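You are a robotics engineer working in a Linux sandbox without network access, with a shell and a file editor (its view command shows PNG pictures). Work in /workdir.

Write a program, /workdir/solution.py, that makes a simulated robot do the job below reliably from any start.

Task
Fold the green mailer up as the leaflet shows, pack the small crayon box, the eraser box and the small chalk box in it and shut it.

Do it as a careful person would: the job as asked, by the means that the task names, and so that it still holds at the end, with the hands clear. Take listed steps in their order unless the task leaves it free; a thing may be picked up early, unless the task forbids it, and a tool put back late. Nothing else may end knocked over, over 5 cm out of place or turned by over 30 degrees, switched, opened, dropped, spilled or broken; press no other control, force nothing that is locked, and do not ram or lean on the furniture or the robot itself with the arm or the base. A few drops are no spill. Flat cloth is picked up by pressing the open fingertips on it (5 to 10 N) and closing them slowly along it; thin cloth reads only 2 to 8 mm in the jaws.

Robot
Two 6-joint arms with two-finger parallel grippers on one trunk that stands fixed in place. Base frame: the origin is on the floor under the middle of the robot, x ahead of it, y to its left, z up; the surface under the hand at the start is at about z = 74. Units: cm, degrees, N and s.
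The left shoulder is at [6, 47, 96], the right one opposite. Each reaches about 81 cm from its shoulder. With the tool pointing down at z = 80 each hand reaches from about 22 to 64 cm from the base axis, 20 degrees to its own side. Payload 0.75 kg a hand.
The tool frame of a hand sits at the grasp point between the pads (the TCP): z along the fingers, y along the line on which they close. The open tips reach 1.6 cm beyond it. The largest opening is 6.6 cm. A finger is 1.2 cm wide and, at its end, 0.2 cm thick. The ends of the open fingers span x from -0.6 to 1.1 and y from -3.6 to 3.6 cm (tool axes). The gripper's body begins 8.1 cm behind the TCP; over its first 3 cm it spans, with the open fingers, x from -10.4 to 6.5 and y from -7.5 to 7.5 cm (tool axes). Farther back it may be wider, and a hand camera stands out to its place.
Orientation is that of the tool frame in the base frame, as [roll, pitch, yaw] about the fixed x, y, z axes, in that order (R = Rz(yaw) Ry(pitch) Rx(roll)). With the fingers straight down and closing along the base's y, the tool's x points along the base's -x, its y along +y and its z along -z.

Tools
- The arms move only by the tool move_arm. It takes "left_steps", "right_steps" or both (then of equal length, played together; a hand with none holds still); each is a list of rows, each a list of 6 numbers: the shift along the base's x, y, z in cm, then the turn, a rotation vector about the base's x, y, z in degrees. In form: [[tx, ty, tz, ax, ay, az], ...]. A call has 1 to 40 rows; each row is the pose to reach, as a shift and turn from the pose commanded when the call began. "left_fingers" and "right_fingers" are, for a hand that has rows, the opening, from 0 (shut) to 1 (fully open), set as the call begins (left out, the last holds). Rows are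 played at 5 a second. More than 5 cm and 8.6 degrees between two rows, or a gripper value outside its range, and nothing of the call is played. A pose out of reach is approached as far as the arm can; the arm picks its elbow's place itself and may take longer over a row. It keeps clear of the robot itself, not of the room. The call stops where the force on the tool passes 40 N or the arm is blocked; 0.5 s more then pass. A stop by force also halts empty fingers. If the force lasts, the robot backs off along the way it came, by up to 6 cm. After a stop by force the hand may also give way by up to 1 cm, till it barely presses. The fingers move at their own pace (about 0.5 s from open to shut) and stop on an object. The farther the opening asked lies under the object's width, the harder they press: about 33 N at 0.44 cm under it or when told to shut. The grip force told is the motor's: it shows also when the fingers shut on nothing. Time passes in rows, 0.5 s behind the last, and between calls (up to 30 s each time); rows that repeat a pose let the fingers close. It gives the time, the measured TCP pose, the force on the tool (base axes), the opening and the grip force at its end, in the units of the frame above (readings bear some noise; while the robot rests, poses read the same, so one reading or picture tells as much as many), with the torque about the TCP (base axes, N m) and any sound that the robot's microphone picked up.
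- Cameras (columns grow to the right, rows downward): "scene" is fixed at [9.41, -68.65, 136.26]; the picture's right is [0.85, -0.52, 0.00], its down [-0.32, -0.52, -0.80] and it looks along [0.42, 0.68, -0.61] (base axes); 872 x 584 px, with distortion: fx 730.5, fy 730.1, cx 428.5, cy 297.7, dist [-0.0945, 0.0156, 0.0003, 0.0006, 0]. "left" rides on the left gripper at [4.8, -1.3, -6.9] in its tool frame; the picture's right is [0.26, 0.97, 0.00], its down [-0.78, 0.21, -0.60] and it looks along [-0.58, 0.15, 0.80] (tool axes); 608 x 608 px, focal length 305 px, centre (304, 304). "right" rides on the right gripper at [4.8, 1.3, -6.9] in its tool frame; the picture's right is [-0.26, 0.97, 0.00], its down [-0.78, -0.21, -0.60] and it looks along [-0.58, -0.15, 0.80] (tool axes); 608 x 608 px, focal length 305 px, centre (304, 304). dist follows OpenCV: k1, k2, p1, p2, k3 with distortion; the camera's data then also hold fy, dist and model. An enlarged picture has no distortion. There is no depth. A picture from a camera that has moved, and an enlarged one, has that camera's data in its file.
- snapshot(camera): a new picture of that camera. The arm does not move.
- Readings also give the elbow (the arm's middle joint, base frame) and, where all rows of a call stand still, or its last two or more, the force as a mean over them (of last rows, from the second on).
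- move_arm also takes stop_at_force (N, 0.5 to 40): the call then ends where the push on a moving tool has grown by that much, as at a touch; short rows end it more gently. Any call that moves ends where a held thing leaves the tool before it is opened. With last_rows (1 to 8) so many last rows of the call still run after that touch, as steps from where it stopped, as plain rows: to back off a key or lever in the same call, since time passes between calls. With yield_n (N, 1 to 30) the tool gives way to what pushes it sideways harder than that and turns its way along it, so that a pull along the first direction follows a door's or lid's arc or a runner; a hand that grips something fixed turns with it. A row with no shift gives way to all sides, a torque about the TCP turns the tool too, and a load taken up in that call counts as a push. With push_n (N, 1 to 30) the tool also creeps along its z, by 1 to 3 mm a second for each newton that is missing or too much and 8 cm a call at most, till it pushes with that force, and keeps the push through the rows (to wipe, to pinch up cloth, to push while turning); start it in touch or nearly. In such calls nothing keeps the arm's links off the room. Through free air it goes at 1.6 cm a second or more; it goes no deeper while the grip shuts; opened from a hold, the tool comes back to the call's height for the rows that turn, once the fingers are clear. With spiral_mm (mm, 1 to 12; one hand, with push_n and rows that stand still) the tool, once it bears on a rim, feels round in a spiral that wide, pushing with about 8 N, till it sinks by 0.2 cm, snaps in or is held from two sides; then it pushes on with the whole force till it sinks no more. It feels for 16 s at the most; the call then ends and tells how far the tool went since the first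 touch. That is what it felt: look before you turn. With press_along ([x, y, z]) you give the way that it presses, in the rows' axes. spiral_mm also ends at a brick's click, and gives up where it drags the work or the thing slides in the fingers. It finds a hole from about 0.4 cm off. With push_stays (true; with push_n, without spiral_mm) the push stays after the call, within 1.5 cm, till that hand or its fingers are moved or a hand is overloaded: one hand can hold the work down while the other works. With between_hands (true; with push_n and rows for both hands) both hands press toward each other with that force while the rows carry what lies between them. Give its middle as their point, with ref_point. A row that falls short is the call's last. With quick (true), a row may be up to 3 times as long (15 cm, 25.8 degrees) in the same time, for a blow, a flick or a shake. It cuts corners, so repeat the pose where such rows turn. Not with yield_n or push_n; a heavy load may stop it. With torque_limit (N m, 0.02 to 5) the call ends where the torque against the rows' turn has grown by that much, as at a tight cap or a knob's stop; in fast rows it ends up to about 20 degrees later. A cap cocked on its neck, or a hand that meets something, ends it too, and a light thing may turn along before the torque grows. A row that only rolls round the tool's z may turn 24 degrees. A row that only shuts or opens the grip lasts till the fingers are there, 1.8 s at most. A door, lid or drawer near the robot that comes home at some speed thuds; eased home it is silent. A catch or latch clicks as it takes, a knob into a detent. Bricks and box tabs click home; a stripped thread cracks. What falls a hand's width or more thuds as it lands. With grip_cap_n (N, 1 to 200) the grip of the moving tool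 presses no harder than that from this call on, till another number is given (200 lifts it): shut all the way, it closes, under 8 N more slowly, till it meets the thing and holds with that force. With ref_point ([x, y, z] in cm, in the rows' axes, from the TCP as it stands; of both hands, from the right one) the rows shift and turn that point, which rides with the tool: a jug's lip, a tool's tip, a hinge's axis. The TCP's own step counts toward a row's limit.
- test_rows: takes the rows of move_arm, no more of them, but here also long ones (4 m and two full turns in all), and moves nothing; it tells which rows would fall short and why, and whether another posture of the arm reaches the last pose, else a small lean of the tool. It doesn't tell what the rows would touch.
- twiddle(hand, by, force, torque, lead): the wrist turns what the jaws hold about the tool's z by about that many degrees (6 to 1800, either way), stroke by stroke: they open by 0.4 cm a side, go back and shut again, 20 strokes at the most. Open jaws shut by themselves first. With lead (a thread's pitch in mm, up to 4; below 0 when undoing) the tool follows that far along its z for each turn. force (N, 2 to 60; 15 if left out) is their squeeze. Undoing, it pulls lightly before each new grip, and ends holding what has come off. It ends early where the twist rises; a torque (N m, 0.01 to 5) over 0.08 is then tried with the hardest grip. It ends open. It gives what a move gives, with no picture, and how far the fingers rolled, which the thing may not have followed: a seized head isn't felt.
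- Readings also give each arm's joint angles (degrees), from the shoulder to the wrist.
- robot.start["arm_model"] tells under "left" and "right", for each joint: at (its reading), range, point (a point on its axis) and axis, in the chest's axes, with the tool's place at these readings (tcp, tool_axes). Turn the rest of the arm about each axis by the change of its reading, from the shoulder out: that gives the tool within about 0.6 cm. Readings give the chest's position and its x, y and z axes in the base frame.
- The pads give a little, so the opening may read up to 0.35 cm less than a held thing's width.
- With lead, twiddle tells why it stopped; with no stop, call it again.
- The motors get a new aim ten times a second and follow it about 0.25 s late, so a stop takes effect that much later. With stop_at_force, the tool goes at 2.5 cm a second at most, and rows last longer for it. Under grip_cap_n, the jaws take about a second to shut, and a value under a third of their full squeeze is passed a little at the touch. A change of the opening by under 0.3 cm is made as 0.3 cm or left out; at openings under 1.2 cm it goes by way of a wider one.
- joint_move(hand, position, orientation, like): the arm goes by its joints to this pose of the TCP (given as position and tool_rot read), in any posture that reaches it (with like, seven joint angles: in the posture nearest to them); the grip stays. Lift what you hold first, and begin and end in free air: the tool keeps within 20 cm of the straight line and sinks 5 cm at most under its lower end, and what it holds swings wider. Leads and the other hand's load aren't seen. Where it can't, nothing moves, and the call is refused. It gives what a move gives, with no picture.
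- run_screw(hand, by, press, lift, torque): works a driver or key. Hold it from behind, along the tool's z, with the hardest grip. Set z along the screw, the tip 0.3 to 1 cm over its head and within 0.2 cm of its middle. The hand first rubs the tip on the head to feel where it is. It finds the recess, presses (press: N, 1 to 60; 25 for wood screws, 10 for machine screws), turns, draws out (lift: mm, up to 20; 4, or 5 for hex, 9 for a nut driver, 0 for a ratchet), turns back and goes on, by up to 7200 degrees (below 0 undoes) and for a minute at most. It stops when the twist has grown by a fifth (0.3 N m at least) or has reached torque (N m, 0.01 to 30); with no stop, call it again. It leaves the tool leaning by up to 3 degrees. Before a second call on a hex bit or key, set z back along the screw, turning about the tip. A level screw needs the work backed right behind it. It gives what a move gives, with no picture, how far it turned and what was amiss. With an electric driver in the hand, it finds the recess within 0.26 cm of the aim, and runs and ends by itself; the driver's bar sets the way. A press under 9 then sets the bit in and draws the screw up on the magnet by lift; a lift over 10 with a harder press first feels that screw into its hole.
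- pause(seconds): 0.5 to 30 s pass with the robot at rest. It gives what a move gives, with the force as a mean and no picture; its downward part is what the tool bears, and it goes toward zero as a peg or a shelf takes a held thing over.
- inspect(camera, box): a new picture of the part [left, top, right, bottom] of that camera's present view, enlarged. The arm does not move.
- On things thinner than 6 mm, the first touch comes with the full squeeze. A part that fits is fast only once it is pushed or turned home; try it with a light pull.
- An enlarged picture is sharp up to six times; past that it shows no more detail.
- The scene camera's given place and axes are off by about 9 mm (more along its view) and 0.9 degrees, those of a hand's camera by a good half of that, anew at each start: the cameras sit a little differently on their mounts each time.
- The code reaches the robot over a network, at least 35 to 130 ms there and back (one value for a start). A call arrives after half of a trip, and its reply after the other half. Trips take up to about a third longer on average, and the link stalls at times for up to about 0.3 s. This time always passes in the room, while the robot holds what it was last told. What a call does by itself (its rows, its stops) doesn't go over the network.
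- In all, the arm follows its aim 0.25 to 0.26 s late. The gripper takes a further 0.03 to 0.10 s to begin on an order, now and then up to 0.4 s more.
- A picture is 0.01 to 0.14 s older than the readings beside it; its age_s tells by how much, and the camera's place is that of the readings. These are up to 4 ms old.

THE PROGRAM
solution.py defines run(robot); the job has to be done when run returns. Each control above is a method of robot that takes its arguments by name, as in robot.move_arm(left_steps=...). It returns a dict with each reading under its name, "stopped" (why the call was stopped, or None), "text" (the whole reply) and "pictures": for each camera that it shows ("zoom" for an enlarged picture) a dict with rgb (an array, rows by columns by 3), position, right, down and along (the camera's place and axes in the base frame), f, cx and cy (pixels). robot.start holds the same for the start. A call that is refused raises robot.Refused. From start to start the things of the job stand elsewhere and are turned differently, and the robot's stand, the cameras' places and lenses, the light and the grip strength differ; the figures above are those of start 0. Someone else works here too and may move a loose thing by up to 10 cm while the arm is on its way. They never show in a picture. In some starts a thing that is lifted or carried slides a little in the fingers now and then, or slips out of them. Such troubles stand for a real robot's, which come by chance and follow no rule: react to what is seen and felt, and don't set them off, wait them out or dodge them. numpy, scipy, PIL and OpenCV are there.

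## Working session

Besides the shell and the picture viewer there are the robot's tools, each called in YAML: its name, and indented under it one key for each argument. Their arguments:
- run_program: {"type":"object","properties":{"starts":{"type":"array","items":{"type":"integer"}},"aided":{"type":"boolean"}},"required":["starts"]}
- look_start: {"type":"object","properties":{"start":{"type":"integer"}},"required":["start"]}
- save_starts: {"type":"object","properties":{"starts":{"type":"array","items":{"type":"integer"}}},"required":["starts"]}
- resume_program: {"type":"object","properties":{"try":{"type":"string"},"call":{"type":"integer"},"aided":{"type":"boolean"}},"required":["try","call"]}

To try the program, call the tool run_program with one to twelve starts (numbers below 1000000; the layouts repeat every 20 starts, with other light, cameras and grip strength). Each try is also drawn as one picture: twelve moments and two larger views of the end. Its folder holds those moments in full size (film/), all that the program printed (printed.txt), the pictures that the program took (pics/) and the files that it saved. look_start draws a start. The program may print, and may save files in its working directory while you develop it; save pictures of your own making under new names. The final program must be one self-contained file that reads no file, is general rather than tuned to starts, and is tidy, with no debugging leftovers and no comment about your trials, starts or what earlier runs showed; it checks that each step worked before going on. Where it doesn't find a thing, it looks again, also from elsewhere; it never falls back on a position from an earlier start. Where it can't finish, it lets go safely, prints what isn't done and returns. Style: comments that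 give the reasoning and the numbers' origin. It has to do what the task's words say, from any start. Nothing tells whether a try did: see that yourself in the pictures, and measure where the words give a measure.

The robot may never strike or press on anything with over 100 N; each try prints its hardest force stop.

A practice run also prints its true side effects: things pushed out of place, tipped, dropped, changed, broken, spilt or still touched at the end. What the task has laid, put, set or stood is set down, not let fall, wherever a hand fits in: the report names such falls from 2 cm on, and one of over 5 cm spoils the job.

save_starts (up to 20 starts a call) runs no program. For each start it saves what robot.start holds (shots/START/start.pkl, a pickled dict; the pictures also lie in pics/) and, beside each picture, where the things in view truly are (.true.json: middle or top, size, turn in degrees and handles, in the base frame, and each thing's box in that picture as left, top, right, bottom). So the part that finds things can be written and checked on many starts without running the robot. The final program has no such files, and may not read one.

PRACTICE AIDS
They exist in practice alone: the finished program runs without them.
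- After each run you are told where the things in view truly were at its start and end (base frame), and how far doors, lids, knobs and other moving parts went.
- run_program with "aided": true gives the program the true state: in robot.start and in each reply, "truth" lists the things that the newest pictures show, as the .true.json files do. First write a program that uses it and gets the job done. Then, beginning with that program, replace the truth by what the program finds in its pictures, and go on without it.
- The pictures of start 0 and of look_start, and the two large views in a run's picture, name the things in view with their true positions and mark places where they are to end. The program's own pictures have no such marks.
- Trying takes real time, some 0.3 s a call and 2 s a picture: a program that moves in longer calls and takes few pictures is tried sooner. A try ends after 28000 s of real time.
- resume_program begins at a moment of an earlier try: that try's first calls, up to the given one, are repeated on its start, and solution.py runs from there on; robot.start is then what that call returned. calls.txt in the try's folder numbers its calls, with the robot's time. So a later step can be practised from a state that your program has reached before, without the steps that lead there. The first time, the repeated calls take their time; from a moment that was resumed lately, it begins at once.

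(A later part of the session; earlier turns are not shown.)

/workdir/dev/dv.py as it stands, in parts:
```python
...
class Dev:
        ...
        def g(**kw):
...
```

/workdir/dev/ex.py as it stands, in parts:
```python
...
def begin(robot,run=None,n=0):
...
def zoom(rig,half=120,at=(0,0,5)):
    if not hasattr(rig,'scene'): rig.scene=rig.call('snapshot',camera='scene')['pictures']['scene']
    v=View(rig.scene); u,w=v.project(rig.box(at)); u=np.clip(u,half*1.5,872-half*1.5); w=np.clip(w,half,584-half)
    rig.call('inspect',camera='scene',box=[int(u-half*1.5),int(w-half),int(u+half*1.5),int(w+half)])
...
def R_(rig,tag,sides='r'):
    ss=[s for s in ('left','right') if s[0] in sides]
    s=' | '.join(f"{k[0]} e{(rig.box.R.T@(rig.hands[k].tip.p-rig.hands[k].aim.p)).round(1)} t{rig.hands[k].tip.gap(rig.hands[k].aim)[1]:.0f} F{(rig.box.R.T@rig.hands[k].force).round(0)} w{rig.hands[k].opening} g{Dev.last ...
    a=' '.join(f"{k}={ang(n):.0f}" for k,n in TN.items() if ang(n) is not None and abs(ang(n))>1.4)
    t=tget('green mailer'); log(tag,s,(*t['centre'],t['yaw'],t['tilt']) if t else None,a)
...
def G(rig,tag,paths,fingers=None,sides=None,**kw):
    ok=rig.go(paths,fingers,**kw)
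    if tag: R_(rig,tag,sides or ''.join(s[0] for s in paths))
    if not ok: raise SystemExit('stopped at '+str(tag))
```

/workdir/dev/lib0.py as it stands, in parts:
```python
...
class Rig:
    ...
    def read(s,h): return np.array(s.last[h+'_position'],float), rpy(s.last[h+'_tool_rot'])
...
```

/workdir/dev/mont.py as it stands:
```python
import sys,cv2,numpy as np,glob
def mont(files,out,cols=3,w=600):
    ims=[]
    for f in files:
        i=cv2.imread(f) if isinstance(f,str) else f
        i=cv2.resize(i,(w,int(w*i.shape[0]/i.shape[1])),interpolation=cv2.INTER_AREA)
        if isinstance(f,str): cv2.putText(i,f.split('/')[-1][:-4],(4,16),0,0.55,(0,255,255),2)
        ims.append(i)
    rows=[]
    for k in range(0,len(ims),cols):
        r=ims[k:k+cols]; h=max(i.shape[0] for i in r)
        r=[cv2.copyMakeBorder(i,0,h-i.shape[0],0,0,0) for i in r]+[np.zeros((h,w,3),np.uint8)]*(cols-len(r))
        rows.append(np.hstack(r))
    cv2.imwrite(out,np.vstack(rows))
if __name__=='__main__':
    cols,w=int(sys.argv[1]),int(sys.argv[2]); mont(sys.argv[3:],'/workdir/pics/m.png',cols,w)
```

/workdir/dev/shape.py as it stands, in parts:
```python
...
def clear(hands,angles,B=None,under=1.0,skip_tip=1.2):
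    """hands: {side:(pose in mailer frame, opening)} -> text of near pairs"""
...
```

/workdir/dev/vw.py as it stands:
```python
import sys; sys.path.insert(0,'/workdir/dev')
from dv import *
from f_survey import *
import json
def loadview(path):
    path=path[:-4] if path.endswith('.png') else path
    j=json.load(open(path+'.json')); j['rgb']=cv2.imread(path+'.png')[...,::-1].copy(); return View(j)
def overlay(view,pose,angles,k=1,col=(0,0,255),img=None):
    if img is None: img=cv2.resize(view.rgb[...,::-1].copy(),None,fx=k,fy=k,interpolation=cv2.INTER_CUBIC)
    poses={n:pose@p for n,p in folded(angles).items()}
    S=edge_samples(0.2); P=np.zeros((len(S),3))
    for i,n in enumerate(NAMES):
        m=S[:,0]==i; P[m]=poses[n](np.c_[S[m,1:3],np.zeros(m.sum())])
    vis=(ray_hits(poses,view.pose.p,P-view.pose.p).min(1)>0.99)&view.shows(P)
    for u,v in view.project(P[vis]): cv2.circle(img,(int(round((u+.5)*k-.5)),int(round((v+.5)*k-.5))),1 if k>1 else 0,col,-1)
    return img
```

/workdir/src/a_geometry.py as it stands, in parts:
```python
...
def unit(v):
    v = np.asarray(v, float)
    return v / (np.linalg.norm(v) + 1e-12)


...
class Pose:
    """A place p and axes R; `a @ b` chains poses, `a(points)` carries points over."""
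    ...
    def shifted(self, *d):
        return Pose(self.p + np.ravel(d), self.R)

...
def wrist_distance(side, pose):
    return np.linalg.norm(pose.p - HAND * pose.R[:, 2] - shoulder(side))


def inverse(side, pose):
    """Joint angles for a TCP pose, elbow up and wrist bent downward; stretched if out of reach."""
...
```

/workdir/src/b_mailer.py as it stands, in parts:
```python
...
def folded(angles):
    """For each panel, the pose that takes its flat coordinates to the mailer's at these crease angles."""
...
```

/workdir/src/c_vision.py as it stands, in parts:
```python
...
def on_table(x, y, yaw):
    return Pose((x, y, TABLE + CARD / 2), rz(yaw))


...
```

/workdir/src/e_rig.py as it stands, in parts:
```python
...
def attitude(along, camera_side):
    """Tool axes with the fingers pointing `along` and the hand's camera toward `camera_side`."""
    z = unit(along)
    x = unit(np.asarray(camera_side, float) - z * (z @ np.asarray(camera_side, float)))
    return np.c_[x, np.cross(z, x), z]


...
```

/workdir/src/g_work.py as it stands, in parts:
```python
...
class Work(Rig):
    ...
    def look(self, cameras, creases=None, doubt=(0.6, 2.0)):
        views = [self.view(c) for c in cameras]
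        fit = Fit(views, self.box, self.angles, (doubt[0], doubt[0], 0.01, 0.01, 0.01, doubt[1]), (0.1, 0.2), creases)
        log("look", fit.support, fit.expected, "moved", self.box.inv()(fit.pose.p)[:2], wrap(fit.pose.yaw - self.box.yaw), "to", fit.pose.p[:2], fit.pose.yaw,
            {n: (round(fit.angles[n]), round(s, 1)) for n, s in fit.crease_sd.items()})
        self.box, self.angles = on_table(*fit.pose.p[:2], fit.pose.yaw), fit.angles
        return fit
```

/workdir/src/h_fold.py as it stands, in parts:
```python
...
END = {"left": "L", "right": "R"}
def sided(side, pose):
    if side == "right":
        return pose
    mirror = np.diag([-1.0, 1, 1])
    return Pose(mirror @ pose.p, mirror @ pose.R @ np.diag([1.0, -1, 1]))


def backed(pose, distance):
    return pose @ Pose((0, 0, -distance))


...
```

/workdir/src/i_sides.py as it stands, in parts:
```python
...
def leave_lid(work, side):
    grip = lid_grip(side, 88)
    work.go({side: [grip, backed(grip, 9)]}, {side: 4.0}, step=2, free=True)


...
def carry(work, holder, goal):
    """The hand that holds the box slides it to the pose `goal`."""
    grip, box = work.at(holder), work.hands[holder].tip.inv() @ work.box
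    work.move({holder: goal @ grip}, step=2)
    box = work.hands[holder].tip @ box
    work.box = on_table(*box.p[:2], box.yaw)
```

resume_program:
  try: "050_start2"
  call: 259
  aided: true

```text
start 2: the program ran to its end; ended at 783 s after 47 calls; force stops 0; side effects: kit mailer lid is still touched; kit mailer right dust is still touched; picture: runs/051_start2/film.png
truly, at the start (base frame, cm): green mailer middle [34.3, -12.4, 74.1], turned -92.0 degrees; small crayon box middle [48.3, 23.2, 75.2], turned -99.0 degrees; green mailer inside top [34.7, -12.4, 74.3], turned -92.0 degrees; eraser box middle [39.9, 25.0, 75.2], turned -99.0 degrees; small chalk box middle [32.1, 26.8, 75.2], turned -99.0 degrees; green mailer left front ear middle [26.8, -0.9, 74.1], turned to -0.0 degrees (shut 90.0, open 0.0); green mailer front wall middle [26.3, -12.2, 74.1], turned to 0.0 degrees (shut 90.0, open 0.0); green mailer left outer wall middle [34.7, -0.1, 74.1], turned to -0.0 degrees (shut 90.0, open 0.0); green mailer left wall top middle [34.8, 3.1, 74.1], turned to -0.0 degrees (shut 90.0, open 0.0); green mailer left inner wall middle [34.9, 6.2, 74.1], turned to -0.0 degrees (shut 90.0, open 0.0); green mailer left back ear middle [42.6, -1.4, 74.1], turned to 0.0 degrees (shut 90.0, open 0.0); green mailer back wall middle [42.4, -12.6, 74.1], turned to -0.0 degrees (shut 90.0, open 0.0); green mailer right front ear middle [26.1, -23.4, 74.1], turned to -0.0 degrees (shut 90.0, open 0.0); green mailer right outer wall middle [34.0, -24.6, 74.1], turned to -0.0 degrees (shut 90.0, open 0.0); supply tray middle [39.9, 25.0, 74.5], turned -102.0 degrees; green mailer right wall top middle [33.9, -27.9, 74.1], turned to -0.0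 degrees (shut 90.0, open 0.0)
truly, at the end (base frame, cm): green mailer middle [32.5, -8.1, 74.8], turned -130.0 degrees; small crayon box middle [32.6, -8.5, 75.8], turned -35.0 degrees; green mailer inside top [32.8, -8.3, 74.9], turned -130.0 degrees; eraser box middle [29.9, -14.0, 75.8], turned -39.0 degrees; small chalk box middle [36.7, -4.3, 75.5], turned -42.0 degrees; green mailer right lid wing middle [31.2, -20.1, 85.4], turned to -0.1 degrees (shut 90.0, open 0.0); green mailer right wall top middle [27.1, -15.1, 80.9], turned to 79.0 degrees (shut 90.0, open 0.0); green mailer right inner wall middle [27.1, -14.7, 78.1], turned to 100.2 degrees (shut 90.0, open 0.0); green mailer right outer wall middle [26.7, -15.3, 78.0], turned to 89.6 degrees (shut 90.0, open 0.0); green mailer lid middle [37.9, -12.3, 85.0], turned to -6.5 degrees (shut 90.0, open 0.0); green mailer back wall middle [36.7, -11.5, 77.3], turned to 88.3 degrees (shut 90.0, open 0.0); green mailer front wall middle [28.8, -4.8, 78.0], turned to 90.5 degrees (shut 90.0, open 0.0); green mailer left wall top middle [38.8, -1.4, 80.3], turned to 93.5 degrees (shut 90.0, open 0.0); green mailer tuck flap middle [39.3, -13.2, 92.4], turned to -0.1 degrees (shut 90.0, open 0.0); green mailer left inner wall middle [38.3, -1.6, 77.5], turned to 85.8 degrees (shut 90.0, open 0.0); green mailer left outer wall middle [38.8, -1.0, 77.4], turned to 89.5 degrees (shut 90.0, open 0.0)
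truly, parts that move: green mailer left front ear turns from 90 (shut) to 0 (open) degrees: -0 at the start, -0 to 90.1 on the way, 89.4 at the end; green mailer front wall turns from 90 (shut) to 0 (open) degrees: 0 at the start, 0 to 91 on the way, 90.5 at the end; green mailer left outer wall turns from 90 (shut) to 0 (open) degrees: -0 at the start, -0 to 90.5 on the way, 89.5 at the end; green mailer left wall top turns from 90 (shut) to 0 (open) degrees: -0 at the start, -0 to 94.1 on the way, 93.5 at the end; green mailer left inner wall turns from 90 (shut) to 0 (open) degrees: -0 at the start, -0 to 101.2 on the way, 85.8 at the end; green mailer left back ear turns from 90 (shut) to 0 (open) degrees: 0 at the start, 0 to 90.1 on the way, 89.4 at the end; green mailer back wall turns from 90 (shut) to 0 (open) degrees: -0 at the start, -0 to 90.6 on the way, 88.3 at the end; green mailer right front ear turns from 90 (shut) to 0 (open) degrees: -0 at the start, -0 to -0 on the way, -0 at the end
```

```bash
cd /workdir; dev/lg 200
```

```text
051_start2
[261] {'eraser': {'name': 'eraser box', 'centre': [39.9, 25.0, 75.2], 'size': [6.2, 4.2, 1.6], 'yaw': -99.0, 'tilt': 0, 'foot_top_z': [74.4, 76.0]}, 'chalk': {'name': 'small chalk box', 'centre': [32.
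[262] NOTE right hand out of reach, approached as far as the arm can: row 13 (row 13: joint 4 at its end (1 is at the shoulder); short by 0.6 cm and 2.0 degrees)
[262] carried r e[0. 0. 0.] t0 F[-2. 2. -1.] w0.22 g33 (33.9, -8.7, 74.2, -130.0, 0) front=89 back=90 lid=2 earBL=89 topL=94 innerL=85 outerR=90 topR=79
[263] lean r e[-0.2 -0.1 0.7] t1 F[-1. 2. -3.] w0.22 g32 (32.4, -7.3, 76.1, -130.0, 15) front=89 back=90 earBL=89 topL=94 innerL=85 outerR=90 topR=79
[268] grip l e[-0.1 0.3 0.1] t0 F[0. -2. 2.] w4.12 g12 (32.2, -7.4, 76.0, -130.0, 14) front=89 back=90 earBL=89 topL=94 outerR=90 topR=79
[270] up l e[0. 0. 0.] t0 F[-1. -1. -2.] w4.1 g16 (32.2, -7.4, 76.0, -130.0, 14) front=89 back=90 earBL=89 topL=94 outerR=90 topR=79 innerR=100
[270] {'name': 'eraser box', 'centre': [39.8, 24.9, 84.2], 'size': [6.2, 4.2, 1.6], 'yaw': -99.0, 'tilt': 0, 'foot_top_z': [83.4, 85.0]}
[271] over l e[0. 0. 0.] t0 F[-4. -6. 0.] w4.1 g16 (32.5, -7.7, 75.6, -131.0, 12) front=91 back=91 lid=-2 earFL=90 topL=94 innerL=86 outerR=90 topR=79 innerR=100
[272] look 38 145 moved [0.59 -0.09] 6.60 to [33.16 -9.09] -123.20 {'front': (89, np.float64(2.0)), 'back': (91, np.float64(1.8)), 'lid': (-11, np.float64(2.9)), 'tuck': (1, np.float64(4.8))}
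[273] down l e[0.1 0.1 0.4] t0 F[-2. -3. 5.] w4.1 g16 (32.6, -8.1, 74.3, -130.0, 1) front=91 back=87 lid=-10 earBL=89 outerL=90 topL=94 innerL=86 outerR=90 topR=79 innerR=100
[273] {'name': 'eraser box', 'centre': [30.4, -13.4, 76.0], 'size': [6.2, 4.2, 1.6], 'yaw': -33.0, 'tilt': 18, 'foot_top_z': [74.5, 77.4]}
[274] open l e[-0.1 0.2 0.1] t0 F[-2. -3. 4.] w4.72 g0 (32.1, -7.9, 74.8, -129.0, 6) front=91 back=88 lid=-6 earBL=89 outerL=90 topL=94 innerL=86 outerR=90 topR=79 innerR=100
[275] {'name': 'eraser box', 'centre': [29.9, -13.2, 75.7], 'size': [6.2, 4.2, 1.6], 'yaw': -36.0, 'tilt': 6, 'foot_top_z': [74.6, 76.8]}
[276] out l e[0. 0. 0.] t0 F[3. 3. -2.] w4.72 g0 (32.0, -7.7, 75.2, -130.0, 9) front=91 back=89 lid=-4 earFL=89 outerL=90 topL=94 innerL=86 outerR=90 topR=79 innerR=100
[277] {'name': 'eraser box', 'centre': [29.8, -13.0, 76.0], 'size': [6.2, 4.2, 1.6], 'yaw': -36.0, 'tilt': 9, 'foot_top_z': [74.7, 77.3]}
[282] grip l e[0.1 -0.1 -0.1] t0 F[-0. 0. 2.] w3.55 g12 (32.1, -7.7, 75.2, -130.0, 9) front=91 back=89 lid=-4 topL=94 outerR=90 topR=79 innerR=100
[284] up l e[0. 0. 0.] t0 F[-0. 1. -3.] w3.53 g13 (32.1, -7.7, 75.3, -130.0, 9) front=91 back=89 lid=-4 topL=94 outerR=90 topR=79 innerR=100
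[284] {'name': 'small chalk box', 'centre': [32.0, 26.6, 84.2], 'size': [8.4, 3.6, 1.6], 'yaw': -100.0, 'tilt': 0, 'foot_top_z': [83.4, 85.0]}
[285] over l e[0. 0. 0.] t0 F[-4. -7. 0.] w3.53 g12 (32.1, -7.7, 75.3, -130.0, 9) front=91 lid=-4 earFL=89 outerL=90 topL=94 innerL=86 outerR=90 topR=79 innerR=100
[286] look 21 112 moved [0.22 -0.26] 0.03 to [32.82 -9.14] -123.17 {'front': (88, np.float64(0.4)), 'back': (90, np.float64(1.7)), 'lid': (-14, np.float64(2.6)), 'tuck': (-1, np.float64(3.1))}
[287] down l e[-0.1 0.2 0.3] t0 F[-4. -6. 5.] w3.53 g13 (32.4, -8.1, 74.5, -130.0, 2) front=91 back=88 lid=-10 earFL=89 earBL=89 outerL=90 topL=94 innerL=86 outerR=90 topR=79
[287] {'name': 'small chalk box', 'centre': [35.6, -5.1, 75.9], 'size': [8.4, 3.6, 1.6], 'yaw': -33.0, 'tilt': 18, 'foot_top_z': [74.4, 77.3]}
[288] open l e[-0.1 0.2 0.1] t0 F[-2. -3. 3.] w4.12 g0 (32.2, -7.9, 74.9, -130.0, 6) front=91 back=88 lid=-6 earFL=89 earBL=89 outerL=90 topL=94 innerL=86 outerR=90 topR=79
[289] {'name': 'small chalk box', 'centre': [35.5, -4.9, 75.7], 'size': [8.4, 3.6, 1.6], 'yaw': -35.0, 'tilt': 6, 'foot_top_z': [74.4, 76.9]}
[290] out l e[0. 0. 0.] t0 F[4. 4. -2.] w4.12 g0 (32.2, -7.9, 75.0, -130.0, 7) front=91 back=88 lid=-5 earFL=89 outerL=90 topL=94 innerL=86 outerR=90 topR=79
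[291] None
[296] grip l e[-0.1 0.2 -0.] t0 F[0. -3. 1.] w4.93 g12 (32.2, -7.9, 75.0, -130.0, 7) front=91 back=89 lid=-5 earBL=89 topL=94 outerR=90 topR=79 innerR=100
[298] up l e[0. 0. 0.] t0 F[-0. 0. -3.] w4.93 g13 (32.2, -7.9, 75.0, -130.0, 7) front=91 back=89 lid=-5 topL=94 earBR=89 outerR=90 topR=79 innerR=100
[298] {'name': 'small crayon box', 'centre': [48.2, 23.1, 84.2], 'size': [9.0, 5.0, 1.7], 'yaw': -99.0, 'tilt': 0, 'foot_top_z': [83.4, 85.1]}
[299] over l e[0. 0. 0.] t0 F[-4. -6. -0.] w4.93 g12 (32.2, -7.9, 75.0, -130.0, 7) front=91 back=89 lid=-5 earFL=89 topL=94 innerL=86 earBR=89 outerR=90 topR=79 innerR=100
[300] look 49 191 moved [-0.14 -0.13] -1.74 to [32.79 -8.95] -124.91 {'front': (88, np.float64(0.7)), 'back': (90, np.float64(1.7)), 'lid': (-13, np.float64(2.7)), 'tuck': (1, np.float64(2.6))}
[301] down l e[-0. 0.2 0.5] t1 F[1. 0. 3.] w4.93 g13 (32.8, -8.4, 74.4, -130.0, 2) front=90 back=88 lid=-10 earBL=89 outerL=90 topL=94 innerL=86 outerR=90 topR=79 innerR=100
[301] {'name': 'small crayon box', 'centre': [32.8, -8.8, 75.6], 'size': [9.0, 5.0, 1.7], 'yaw': -35.0, 'tilt': 0, 'foot_top_z': [74.8, 76.5]}
[302] open l e[-0.2 0.1 0.1] t1 F[1. 1. 2.] w5.54 g0 (32.5, -8.1, 74.8, -130.0, 5) front=90 back=88 lid=-6 earFL=89 earBL=89 outerL=90 innerL=86 outerR=90 topR=79 innerR=100
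[303] {'name': 'small crayon box', 'centre': [32.6, -8.5, 75.8], 'size': [9.0, 5.0, 1.7], 'yaw': -35.0, 'tilt': 5, 'foot_top_z': [74.5, 77.0]}
[304] out l e[0. 0. 0.] t0 F[2. 5. -1.] w5.54 g0 (32.5, -8.1, 74.8, -130.0, 5) front=90 back=88 lid=-6 earFL=89 outerL=90 topL=94 innerL=86 outerR=90 topR=79
[305] {'name': 'small crayon box', 'centre': [32.6, -8.5, 75.8], 'size': [9.0, 5.0, 1.7], 'yaw': -35.0, 'tilt': 5, 'foot_top_z': [74.5, 77.0]}
[306] end l e[0. 0. 0.] t0 F[2. 5. -1.] w5.54 g0 | r e[0. -0.3 0.7] t1 F[1. 0. -1.] w0.22 g33 (32.5, -8.1, 74.8, -130.0, 5) front=90 back=88 lid=-6 earFL=89 topL=94 innerL=86 outerR=90 topR=79 innerR=
[306] eraser [6.19 1.8 1.66] 91.00 5
[306] chalk [-5.61 0.77 1.36] 88.00 5
[306] crayon [0.24 0.33 1.66] 95.00 5
```

```bash
cd /workdir; d=runs/051_start2; ls $d/pics/*.png | tr '\n' ' '; python3 dev/mont.py 4 420 $(ls $d/pics/*left.png | tail -19 | sed -n '1,6p;8p;10p;14p;16p;17p;19p')
```

```text
runs/051_start2/pics/319_zoom.png runs/051_start2/pics/321_left.png runs/051_start2/pics/325_left.png runs/051_start2/pics/327_left.png runs/051_start2/pics/331_left.png runs/051_start2/pics/333_left.png runs/051_start2/pics/336_left.png runs/051_start2/pics/338_left.png runs/051_start2/pics/340_left.png runs/051_start2/pics/342_left.png runs/051_start2/pics/345_left.png runs/051_start2/pics/347_left.png runs/051_start2/pics/350_left.png runs/051_start2/pics/352_left.png runs/051_start2/pics/355_left.png runs/051_start2/pics/357_left.png runs/051_start2/pics/360_left.png runs/051_start2/pics/362_left.png runs/051_start2/pics/365_left.png runs/051_start2/pics/367_left.png runs/051_start2/pics/368_zoom.png 
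```

View /workdir/pics/m.png

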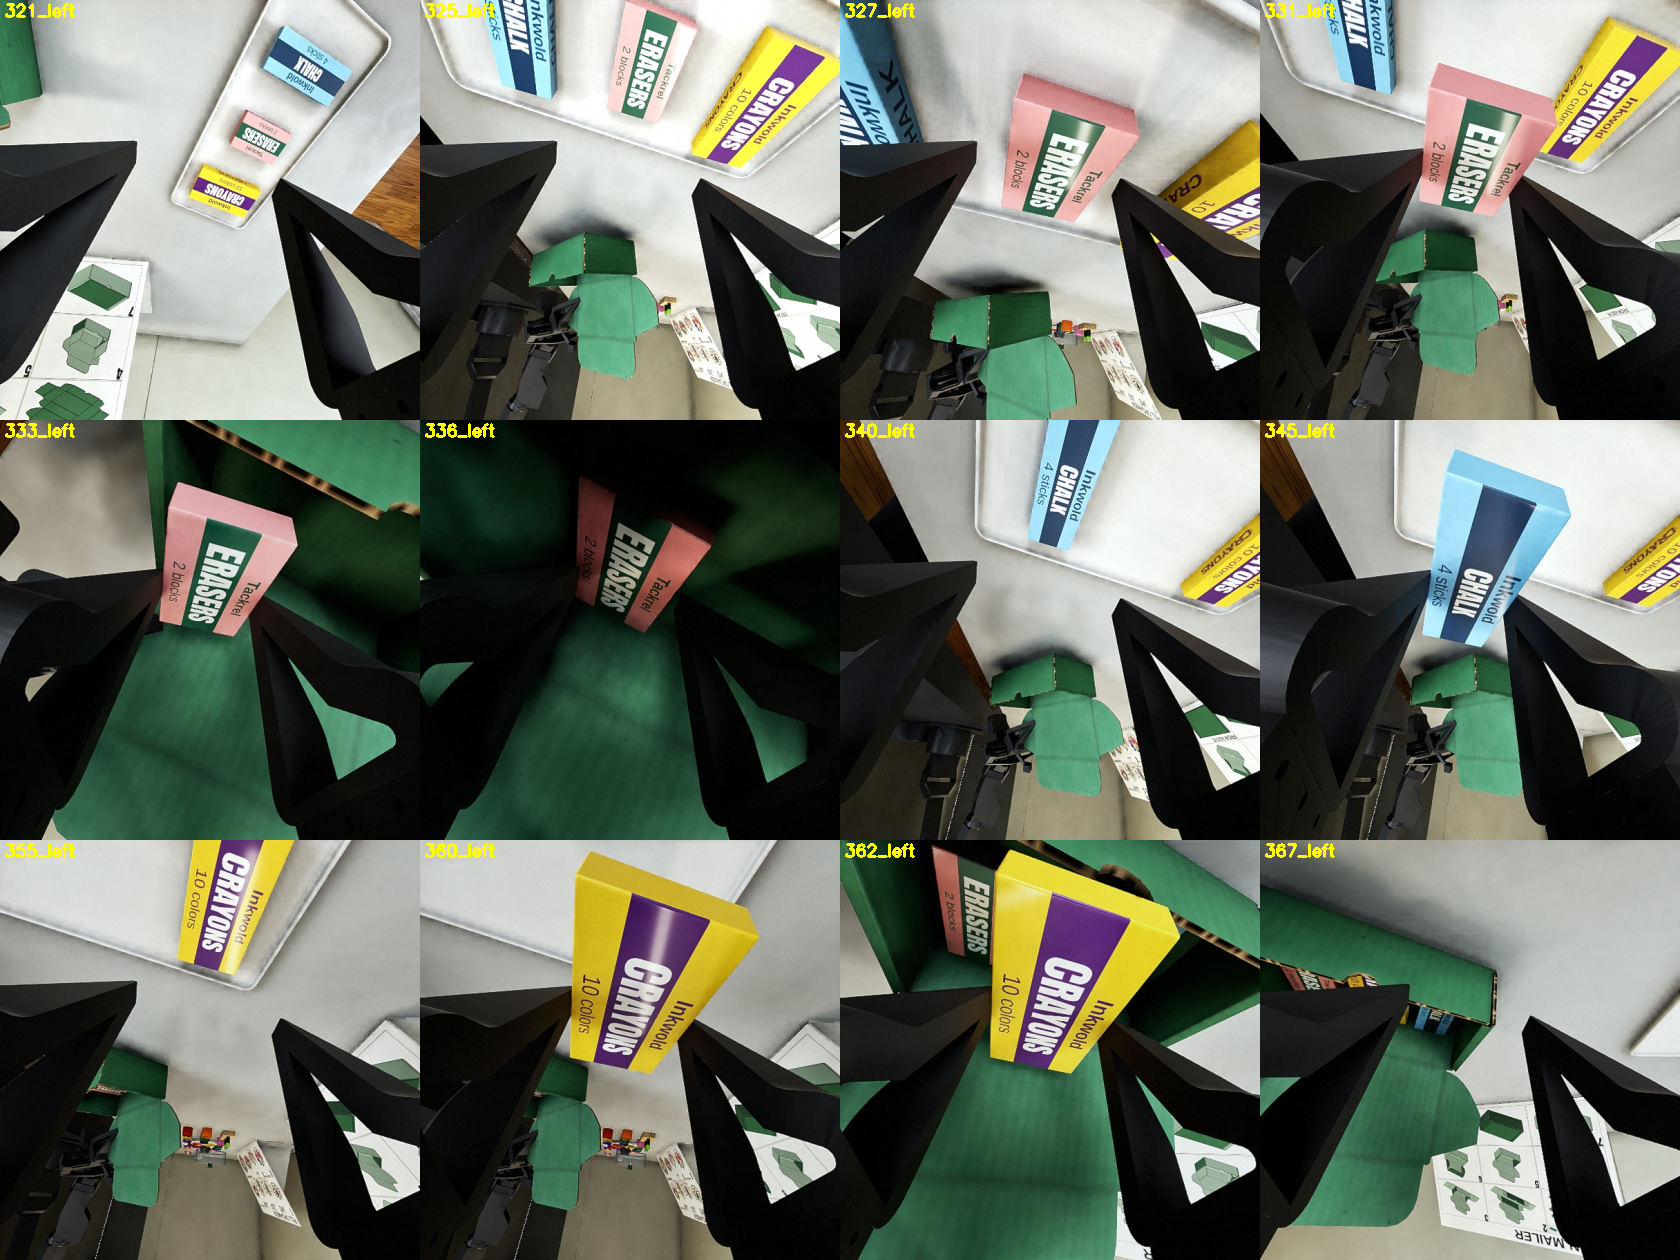

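```bash
cd /workdir; grep -A22 '^--- 262' runs/051_start2/texts.txt | cut -c1-260 | grep -v truth | head -24; cat > /tmp/t.py <<'E'
from shape import *
from ex import *
A=dict(front=90,back=90,lid=0,earFL=90,earFR=90,earBL=90,earBR=90,outerL=90,topL=90,innerL=90,outerR=90,topR=90,innerR=90)
Rg=folded(A)['lid']@Pose((7,14.15,0),attitude((-sin(55),-cos(55),0),(-cos(55),sin(55),0)))
for B in (on_table(34,-9.3,-130),on_table(34,-9.3,-110),on_table(33,-9,-105)):
    print(inverse('right',B@Rg@NOMINAL_TIP.inv()).round())
for th,yg,up in ((30,0.8,0),(33,1.2,0),(33,1.0,0.5),(36,1.5,0),(36,1.3,0.5)):
  print('--',th,yg,up)
  for x,w,t in ((5.0,4.2,16),(-5.3,3.6,-16),(-0.3,5,0)):
      T=Pose((x,0,0.14+w/2*sin(abs(t))+up),ry(-t))@Pose((0,yg,0.7),rx(th)@CAM_FRONT); tool=B@T@NOMINAL_TIP.inv()
      print(x,inverse('left',tool).round(),round(wrist_distance('left',tool)),clear({'left':(T,w+.5)},A,B,under=1.5))
E
dev/py /tmp/t.py
```

```text
--- 262 move_arm {}
clock: 710.4
left_position: [38.27, 18.04, 94.1]
left_tool_rot: [178.5, -0.7, -175.1]
left_force: [0.9, 0.5, -1.8]
left_wrist_torque: [-0.08, 0.0, -0.08]
left_grip_width: 6.61
left_gripper_force: 0.1
left_joint angles: [42.1, 18.4, 0.0, 88.1, -0.5, 75.1, 47.1]
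left_elbow: [17.19, 36.9, 122.61]
right_position: [33.19, -19.26, 83.93]
right_tool_rot: [178.7, -56.8, 49.2]
right_force: [2.7, 0.7, -0.8]
right_wrist_torque: [0.03, 0.06, 0.01]
right_grip_width: 0.22
right_gripper_force: 32.6
right_joint angles: [43.9, 14.6, 0.0, 148.3, 175.0, 39.9, 0.9]
right_elbow: [15.61, -37.81, 123.5]
right hand out of reach, approached as far as the arm can: row 13 (row 13: joint 4 at its end (1 is at the shoulder); short by 0.6 cm and 2.0 degrees)
right joints allow a turn about the tool's z of: [170.0, -170.0]
chest position: [0.0, -0.0, 96.01]
chest axes: [[1.0, 0.0, 0.0], [0.0, 1.0, 0.0], [0.0, 0.0, 1.0]]
--- 263 move_arm {}
[ 44.  13. 149. 172.  37.   3.]
[ 27.  18. 138. 119.  40.  26.]
[ 26.  19. 135. 111.  41.  29.]
-- 30 0.8 0
5.0 [ 72.  59.  56. -27.  39.  78.] 56 l.f-1-front:1.2 l.f-1-earFR:0.7 l.f-1-earBR:1.4 l.f-1-outerR:0.9 l.f-1-topR:0.2 l.f-1-innerR:0.2 l.c-1-front:1.5 l.f+1-front:0.4 l.c+1-front:-0.0 l.rail-front:0.5 l.d405-lid:0.5 l.d405-tuck:0.5
-5.3 [ 72.  60.  54. -37.  66.  68.] 56 l.f-1-front:0.4 l.c-1-front:-0.0 l.f+1-front:1.1 l.f+1-earFL:0.7 l.f+1-earBL:1.4 l.f+1-outerL:0.8 l.f+1-topL:0.2 l.f+1-innerL:0.2 l.c+1-front:1.3 l.rail-front:0.4 l.d405-lid:0.5 l.d405-tuck:0.5
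-0.3 [ 72.  59.  56. -32.  52.  73.] 56 l.f-1-front:0.4 l.c-1-front:0.6 l.f+1-front:0.4 l.c+1-front:0.6 l.d405-lid:0.7 l.d405-tuck:0.5
-- 33 1.2 0
5.0 [ 72.  59.  57. -33.  38.  84.] 56 l.f-1-front:1.1 l.f-1-earFR:0.6 l.f-1-earBR:1.3 l.f-1-outerR:0.8 l.f-1-topR:0.1 l.f-1-innerR:0.1 l.c-1-front:1.3 l.c-1-topR:1.4 l.c-1-innerR:1.4 l.f+1-front:0.6 l.c+1-front:-0.1 l.rail-front:0.1 l.d405-lid:0.9 l.d405-tuck:0.9
-5.3 [ 72.  59.  56. -40.  64.  71.] 56 l.f-1-front:0.6 l.c-1-front:-0.1 l.f+1-front:1.0 l.f+1-earFL:0.6 l.f+1-earBL:1.3 l.f+1-outerL:0.7 l.f+1-topL:0.1 l.f+1-innerL:0.1 l.c+1-front:1.2 l.c+1-outerL:1.5 l.c+1-topL:1.3 l.c+1-innerL:1.3 l.rail-front:0.1 l.d405-lid:0.9 l.d405-tuck:0.9
-0.3 [ 72.  59.  57. -36.  51.  77.] 56 l.f-1-front:0.6 l.c-1-front:0.6 l.f+1-front:0.6 l.c+1-front:0.6 l.d405-lid:1.2 l.d405-tuck:0.9
-- 33 1.0 0.5
5.0 [ 72.  58.  58. -33.  38.  84.] 56 l.f-1-front:1.3 l.f-1-earFR:0.8 l.f-1-earBR:1.4 l.f-1-outerR:0.9 l.f-1-topR:0.3 l.f-1-innerR:0.3 l.f+1-front:0.4 l.c+1-front:-0.0 l.rail-front:0.7 l.d405-lid:1.2 l.d405-tuck:1.1
-5.3 [ 72.  59.  57. -40.  64.  71.] 56 l.f-1-front:0.4 l.c-1-front:-0.0 l.f+1-front:1.2 l.f+1-earFL:0.7 l.f+1-earBL:1.4 l.f+1-outerL:0.9 l.f+1-topL:0.2 l.f+1-innerL:0.2 l.c+1-front:1.5 l.rail-front:0.6 l.d405-lid:1.2 l.d405-tuck:1.1
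-0.3 [ 72.  58.  58. -36.  51.  77.] 56 l.f-1-front:0.4 l.c-1-front:0.6 l.f+1-front:0.4 l.c+1-front:0.6 l.d405-tuck:1.1
-- 36 1.5 0
5.0 [ 73.  59.  58. -39.  37.  90.] 56 l.f-1-front:0.9 l.f-1-earFR:0.5 l.f-1-earBR:1.3 l.f-1-outerR:0.7 l.f-1-topR:0.0 l.f-1-innerR:0.0 l.c-1-front:1.1 l.c-1-outerR:1.3 l.c-1-topR:1.1 l.c-1-innerR:1.1 l.f+1-front:0.6 l.c+1-front:-0.1 l.rail-front:0.0 l.d405-lid:1.4 l.d405-tuck:1.4
-5.3 [ 73.  59.  58. -44.  62.  74.] 56 l.f-1-front:0.6 l.c-1-front:-0.1 l.f+1-front:0.8 l.f+1-earFL:0.4 l.f+1-earBL:1.2 l.f+1-outerL:0.6 l.f+1-topL:-0.0 l.f+1-innerL:-0.0 l.c+1-front:1.0 l.c+1-earFL:1.4 l.c+1-outerL:1.1 l.c+1-topL:1.0 l.c+1-innerL:1.0 l.rail-front:-0.0 l.cam-front:1.3 l.d405-lid:1.4 l.d405-tuck:1.4
-0.3 [ 73.  59.  59. -41.  49.  81.] 55 l.f-1-front:0.6 l.c-1-front:0.4 l.f+1-front:0.6 l.c+1-front:0.4 l.rail-front:1.4 l.d405-tuck:1.4
-- 36 1.3 0.5
5.0 [ 73.  58.  59. -39.  37.  90.] 56 l.f-1-front:1.2 l.f-1-earFR:0.7 l.f-1-earBR:1.3 l.f-1-outerR:0.8 l.f-1-topR:0.2 l.f-1-innerR:0.2 l.c-1-front:1.4 l.f+1-front:0.4 l.c+1-front:-0.1 l.rail-front:0.4
-5.3 [ 73.  58.  59. -44.  62.  74.] 55 l.f-1-front:0.4 l.c-1-front:-0.1 l.f+1-front:1.1 l.f+1-earFL:0.6 l.f+1-earBL:1.3 l.f+1-outerL:0.7 l.f+1-topL:0.1 l.f+1-innerL:0.1 l.c+1-front:1.3 l.c+1-topL:1.4 l.c+1-innerL:1.4 l.rail-front:0.4
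-0.3 [ 73.  58.  59. -41.  50.  81.] 55 l.f-1-front:0.4 l.c-1-front:0.5 l.f+1-front:0.4 l.c+1-front:0.5
```

```bash
cd /workdir; cat > src/k_close.py <<'E'
from i_sides import *

SHUT = dict(front=90, back=90, **{n + e: 90 for n in ("earF", "earB", "outer", "top", "inner") for e in "LR"})


def lid_part(name, lid, **angles):
    return folded({"back": 90, "lid": lid, **angles})[name]


def wing_push(side, angle, yaw, lid=0):
    point = lid_part("wingR", lid, wingR=angle)((8.26 + 3.8, 10.96 + 5.7, -0.35))
    return sided(side, Pose(point, rz(yaw) @ ry(62) @ CAM_LEFT))


def tuck_grip(side, lid, tuck):
    lean = 75
    R = attitude((-sin(lean), -cos(lean), 0), (-cos(lean), sin(lean), 0))
    return sided(side, lid_part("tuck", lid, tuck=tuck) @ Pose((6.5, 20.93 + 2.8, 0), R))


CAGE = 4.6


def cage(lid, tuck, r=3.8, x=0.0):
    """One fingertip lies r down the tuck, the other on the lid, CAGE from it."""
    on_tuck = lid_part("lid", lid).inv()(lid_part("tuck", lid, tuck=tuck)((x, 20.93 + r, -CARD / 2)))
    rise = min(on_tuck[2] + CARD / 2, CAGE)
    on_lid = vec(x, on_tuck[1] - np.sqrt(CAGE ** 2 - rise ** 2), -CARD / 2)
    across = unit(on_tuck - on_lid)
    return lid_part("lid", lid) @ Pose((on_tuck + on_lid) / 2, attitude(np.cross((1, 0, 0), across), (1, 0, 0)))
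E
cat > /tmp/t.py <<'E'
from shape import *
from ex import *
B=on_table(37,-10,-90)
def rep(tag,H,A):
    print(tag,[inverse(s,B@T@NOMINAL_TIP.inv()).round() for s,(T,w) in H.items()],clear(H,{**SHUT,**A},B,under=0.8))
for s in ('left','right'):
  for a,y in ((-20,15),(0,10),(45,0),(90,-20),(125,-45),(155,-62)):
    rep(f'{s} wing {a}',{s:(wing_push(s,a,y),0)},{'wing'+END[s]:max(a,0)})
for t in (0,45,92): rep(f'tuck {t}',{'left':(tuck_grip('left',0,t),0.28)},dict(tuck=t,wingL=92,wingR=92))
for l,t in ((0,54),(10,75),(20,95),(25,116),(45,116),(68,116),(80,100)):
    T=cage(l,t); print(T.p,T.R[:,2]); rep(f'cage {l} {t}',{'right':(T,CAGE)},dict(lid=l,tuck=t,wingL=92,wingR=92))
E
dev/py /tmp/t.py
```

```text
left wing -20 [array([32., 46., 79., 74., 61., 64.])] 
left wing 0 [array([33., 41., 88., 80., 56., 60.])] l.f-1-wingL:0.5 l.f+1-wingL:-0.1
left wing 45 [array([ 38.,  35., 101.,  96.,  44.,  51.])] l.f-1-wingL:0.8 l.f+1-wingL:0.2
left wing 90 [array([ 50.,  31., 109., 138.,  27.,  29.])] l.f+1-wingL:0.6
left wing 125 [array([  63.,   33.,  104., -139.,   24.,  -30.])] l.f+1-wingL:0.8
left wing 155 [array([ 68.,  40.,  92., -99.,  35., -57.])] 
right wing -20 [array([  9.,  35., 100.,  66.,  74.,  46.])] 
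right wing 0 [array([  8.,  32., 108.,  70.,  70.,  44.])] r.f-1-wingR:-0.1 r.f+1-wingR:0.5
right wing 45 [array([ 11.,  25., 122.,  82.,  61.,  38.])] r.f-1-wingR:0.2 r.f+1-wingR:0.8
right wing 90 [array([ 22.,  18., 137., 117.,  48.,  25.])] r.f-1-wingR:0.6
right wing 125 [array([ 42.,  16., 141., 175.,  39.,   2.])] r.f-1-wingR:0.8 r REACH d26 q[ 16. 141. 175.  39.   2.]
right wing 155 [array([  53.,   19.,  135., -144.,   39.,  -17.])] 
tuck 0 [array([ 39.,  37.,  91., 103.,  50.,  53.])] l.f-1-tuck:0.1 l.f+1-tuck:0.1
tuck 45 [array([ 44.,  34., 103., 129.,  47., -13.])] l.f-1-tuck:0.1 l.f+1-tuck:0.1
tuck 92 [array([ 46.,  41., 106., 147.,  62., -75.])] l.f-1-tuck:0.1 l.f+1-tuck:0.1 l.f+1-wingL:0.3
[ 0.    3.72 16.44] [ 0.   -0.73 -0.68]
cage 0 54 [array([ 36.,  70.,  11.,  37., 133., -36.])] r REACH d64 q[ 70.  11.  37. 133. -36.]
[ 0.    1.73 15.13] [ 0.   -0.42 -0.91]
cage 10 75 [array([ 42.,  48.,  48.,  17., 103., -47.])] 
[ 0.    0.49 13.26] [ 0.   -0.19 -0.98]
cage 20 95 [array([ 46.,  37.,  69.,   8.,  83., -45.])] r.f-1-lid:0.7
[ 0.    0.68 11.46] [ 0.   -0.23 -0.97]
cage 25 116 [array([ 46.,  39.,  68.,   9.,  82., -46.])] r.f+1-tuck:0.6
[ 0.   -0.99  9.59] [ 0.    0.12 -0.99]
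cage 45 116 [array([ 54.,  29.,  89.,  -6.,  58., -33.])] r.f+1-tuck:0.6
[ 0.   -1.97  6.89] [ 0.    0.5  -0.87]
cage 68 116 [array([ 64.,  28., 104., -42.,  42.,   4.])] r.f+1-front:0.7 r.f+1-tuck:0.6
[ 0.   -3.27  5.45] [ 0.    0.74 -0.67]
cage 80 100 [array([ 73.,  32., 111., -73.,  48.,  40.])] r.f-1-lid:0.8 r.f+1-front:0.5
```

```bash
cd /workdir; python3 - <<'E'
s=open('src/k_close.py').read()
s=s.replace("def wing_push(side, angle, yaw, lid=0):","def wing_push(side, angle, yaw, lean=42, lid=0):").replace("rz(yaw) @ ry(62) @ CAM_LEFT","rz(yaw) @ ry(lean) @ CAM_RIGHT")
s=s.replace("def cage(lid, tuck, r=3.8, x=0.0):","def cage(lid, tuck, lean=0, r=3.8, x=0.0):").replace("attitude(np.cross((1, 0, 0), across), (1, 0, 0)))","rot(across * lean) @ attitude(np.cross((1, 0, 0), across), (1, 0, 0)))")
open('src/k_close.py','w').write(s)
E
cat > /tmp/t.py <<'E'
from shape import *
from ex import *
def rep(tag,H,A):
    print(tag,[inverse(s,B@T@NOMINAL_TIP.inv()).round() for s,(T,w) in H.items()],clear(H,{**SHUT,**A},B,under=0.8))
B=on_table(35,-14,-90)
for s in ('left','right'):
 for lean in (30,42):
  for a,y in ((-20,20),(0,15),(45,5),(90,-5),(125,-12),(155,-20)):
    rep(f'{s} {lean} wing {a}',{s:(wing_push(s,a,y,lean),0)},{'wing'+END[s]:max(a,0)})
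for t in (0,45,92): rep(f'tuck {t}',{'left':(tuck_grip('left',0,t),0.28)},dict(tuck=t,wingL=92,wingR=92))
for lean in (0,-20,20):
 for l,t in ((0,54),(10,75),(25,116),(45,116),(68,116),(80,100)):
    T=cage(l,t,lean); rep(f'cage {lean} {l} {t} {T.R[:,2]}',{'right':(T,CAGE)},dict(lid=l,tuck=t,wingL=92,wingR=92))
E
dev/py /tmp/t.py | sed 's/array//; s/  */ /g'
```

```text
left 30 wing -20 [([ 45., 49., 54., 30., 66., -75.])] l.f-1-wingL:0.5
left 30 wing 0 [([ 46., 44., 63., 30., 60., -71.])] l.f-1-wingL:-0.1 l.f+1-wingL:0.3
left 30 wing 45 [([ 50., 38., 74., 28., 49., -60.])] l.f-1-wingL:-0.1 l.f+1-wingL:0.1
left 30 wing 90 [([ 55., 38., 73., 21., 44., -42.])] l.f-1-wingL:-0.0 l.f+1-wingL:0.0
left 30 wing 125 [([ 57., 42., 67., 15., 44., -29.])] l.f-1-wingL:0.1 l.f+1-tuck:0.3 l.f+1-wingL:-0.1 l.c+1-tuck:0.5
left 30 wing 155 [([ 58., 45., 61., 8., 45., -16.])] l.f-1-wingL:0.1 l.f+1-lid:0.2 l.f+1-tuck:-0.1 l.f+1-wingL:-0.1 l.c+1-tuck:-0.1
left 42 wing -20 [([ 41., 47., 63., 45., 61., -88.])] l.f-1-wingL:0.7
left 42 wing 0 [([ 43., 42., 72., 47., 54., -87.])] l.f-1-wingL:-0.1 l.f+1-wingL:0.4
left 42 wing 45 [([ 47., 36., 84., 49., 41., -81.])] l.f-1-wingL:-0.1 l.f+1-wingL:0.4
left 42 wing 90 [([ 53., 35., 85., 45., 30., -66.])] l.f-1-wingL:0.3 l.f+1-wingL:0.3
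left 42 wing 125 [([ 56., 37., 81., 35., 26., -50.])] l.f-1-wingL:0.4 l.f+1-wingL:0.1
left 42 wing 155 [([ 57., 40., 77., 21., 24., -29.])] l.f-1-wingL:0.4 l.f+1-lid:0.5 l.f+1-tuck:-0.1 l.f+1-wingL:-0.1 l.c+1-tuck:0.6
right 30 wing -20 [([ 16., 21., 104., 34., 62., -112.])] r.f+1-wingR:0.5
right 30 wing 0 [([ 16., 18., 109., 36., 58., -110.])] r.f-1-wingR:0.3 r.f+1-wingR:-0.1
right 30 wing 45 [([ 19., 11., 119., 40., 49., -103.])] r.f-1-wingR:0.1 r.f+1-wingR:-0.1
right 30 wing 90 [([ 25., 8., 124., 42., 40., -91.])] r.f-1-wingR:0.0 r.f+1-wingR:-0.0
right 30 wing 125 [([ 30., 9., 123., 42., 34., -80.])] r.f-1-tuck:0.3 r.f-1-wingR:-0.1 r.c-1-tuck:0.5 r.f+1-wingR:0.1
right 30 wing 155 [([ 32., 10., 121., 38., 30., -68.])] r.f-1-lid:0.2 r.f-1-tuck:-0.1 r.f-1-wingR:-0.1 r.c-1-tuck:-0.1 r.f+1-wingR:0.1
right 42 wing -20 [([ 11., 25., 104., 46., 68., -123.])] r.f+1-wingR:0.7
right 42 wing 0 [([ 11., 21., 110., 48., 63., -123.])] r.f-1-wingR:0.4 r.f+1-wingR:-0.1
right 42 wing 45 [([ 13., 14., 122., 56., 53., -121.])] r.f-1-wingR:0.4 r.f+1-wingR:-0.1
right 42 wing 90 [([ 19., 10., 129., 65., 42., -117.])] r.f-1-wingR:0.3 r.f+1-wingR:0.3
right 42 wing 125 [([ 24., 10., 129., 71., 35., -112.])] r.f-1-wingR:0.1 r.f+1-wingR:0.4
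right 42 wing 155 [([ 28., 10., 128., 75., 28., -107.])] r.f-1-lid:0.5 r.f-1-tuck:-0.1 r.f-1-wingR:-0.1 r.c-1-tuck:0.6 r.f+1-wingR:0.4
tuck 0 [([ 44., 39., 87., 105., 46., 54.])] l.f-1-tuck:0.1 l.f+1-tuck:0.1
tuck 45 [([ 50., 36., 98., 134., 43., -15.])] l.f-1-tuck:0.1 l.f+1-tuck:0.1
tuck 92 [([ 52., 43., 101., 153., 58., -76.])] l.f-1-tuck:0.1 l.f+1-tuck:0.1 l.f+1-wingL:0.3
cage 0 0 54 [ 0. -0.73 -0.68] [([ 34., 60., 31., 31., 126., -45.])] r REACH d60 q[ 60. 31. 31. 126. -45.]
cage 0 10 75 [ 0. -0.42 -0.91] [([ 40., 37., 67., 16., 95., -51.])] 
cage 0 25 116 [ 0. -0.23 -0.97] [([ 44., 31., 83., 9., 76., -49.])] r.f+1-tuck:0.6
cage 0 45 116 [ 0. 0.12 -0.99] [([ 53., 22., 101., -7., 53., -33.])] r.f+1-tuck:0.6
cage 0 68 116 [ 0. 0.5 -0.87] [([ 64., 21., 115., -46., 39., 10.])] r.f+1-front:0.7 r.f+1-tuck:0.6
cage 0 80 100 [ 0. 0.74 -0.67] [([ 74., 28., 121., -77., 47., 48.])] r.f-1-lid:0.8 r.f+1-front:0.5
cage -20 0 54 [-0.34 -0.69 -0.64] [([ 28., 45., 61., 40., 104., -53.])] r.f-1-lid:0.7
cage -20 10 75 [-0.34 -0.4 -0.85] [([ 33., 28., 85., 31., 78., -62.])] r.f-1-lid:0.6
cage -20 25 116 [-0.34 -0.21 -0.92] [([ 37., 23., 98., 28., 60., -65.])] r.f-1-lid:0.6 r.f+1-tuck:0.5
cage -20 45 116 [-0.34 0.11 -0.93] [([ 45., 15., 115., 18., 32., -59.])] r.f-1-lid:0.6 r.f+1-tuck:0.5
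cage -20 68 116 [-0.34 0.47 -0.82] [([ 57., 15., 130., -83., 12., 41.])] r.f-1-lid:0.6 r.f+1-front:0.4 r.f+1-tuck:0.5 r REACH d31 q[ 15. 130. -83. 12. 41.]
cage -20 80 100 [-0.34 0.7 -0.63] [([ 68., 23., 136., -121., 38., 84.])] r.f-1-lid:0.6 r.f+1-front:0.3 r.f+1-tuck:0.7 r.rail-platform:0.8
cage 20 0 54 [ 0.34 -0.69 -0.64] [([ 41., 71., 11., 19., 145., -47.])] r.f-1-lid:0.7 r REACH d63 q[ 71. 11. 19. 145. -47.]
cage 20 10 75 [ 0.34 -0.4 -0.85] [([ 46., 50., 46., 3., 115., -48.])] r.f-1-lid:0.6
cage 20 25 116 [ 0.34 -0.21 -0.92] [([ 50., 42., 65., -3., 96., -42.])] r.f-1-lid:0.6 r.f+1-tuck:0.5
cage 20 45 116 [ 0.34 0.11 -0.93] [([ 58., 33., 84., -17., 77., -25.])] r.f-1-lid:0.6 r.f+1-tuck:0.5
cage 20 68 116 [ 0.34 0.47 -0.82] [([ 67., 33., 98., -38., 65., 4.])] r.f-1-lid:0.6 r.f+1-front:0.4 r.f+1-tuck:0.5
cage 20 80 100 [ 0.34 0.7 -0.63] [([ 75., 37., 103., -56., 67., 30.])] r.f-1-lid:0.6 r.f+1-front:0.2 r.f+1-tuck:0.7
```

```bash
cd /workdir; cat >> src/k_close.py <<'E'


def fold_wing(work, side, to=155):
    path = [wing_push(side, a, yaw) for a, yaw in ((-25, 20), (0, 18), (45, 8), (90, -8), (125, -22), (to, -35))]
    work.go({side: work.via(side, sided(side, Pose((22, 4, 17))).p, backed(path[0], 5)) + path[:1]}, {side: 0}, free=True)
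    work.go({side: path[1:]}, step=1.5, rest=22)
    R_(work, "pushed", "lr")
    zoom(work, 80, (0, 2, 10))
    work.go({side: [path[4], path[3], wing_push(side, 75, -5), backed(wing_push(side, 75, -5), 8)]}, step=1.5, free=True)
    R_(work, "back", "lr")
    work.angles["wing" + END[side]] = 92
E
cat > solution.py <<'E'
import sys; sys.path.insert(0,'/workdir/dev')
from ex import *
def run(robot):
    rig=begin(robot,'050',259)
    rig.angles.update(SHUT,lid=0)
    rig.go({'left':Pose((-22,0,14),rig.at('left').R)},free=True)
    carry(rig,'right',on_table(35,-14,-90)); R_(rig,'carried')
    fold_wing(rig,'left')
    s='left'; g=tuck_grip(s,0,0)
    G(rig,'pre',{s:rig.via(s,(-22,3,19),backed(g,8))},{s:4},free=True)
    rig.look([s],{'lid':3,'tuck':5,'wingL':8})
    G(rig,'in',{s:g},step=2,free=True)
    G(rig,'shut',{s:g},{s:0},rest=3,grip_cap_n=200)
    G(rig,'press',{s:g.shifted(0,0,-0.4)},step=1)
    leave_lid(rig,'right'); R_(rig,'left lid','lr')
    fold_wing(rig,'right')
    G(rig,'roll',{s:[tuck_grip(s,0,t).shifted(0,0,-0.4) for t in (20,45,70,92)]},step=2,rest=20)
    zoom(rig,80,(0,2,10))
    G(rig,'unroll',{s:[tuck_grip(s,0,t) for t in (70,55)]},step=2)
    G(rig,'off',{s:[tuck_grip(s,0,55),backed(tuck_grip(s,0,55),9)]},{s:2.0},step=2,free=True)
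    zoom(rig,80,(0,2,10)); R_(rig,'end','lr')
E
```

```text
(no output)
```

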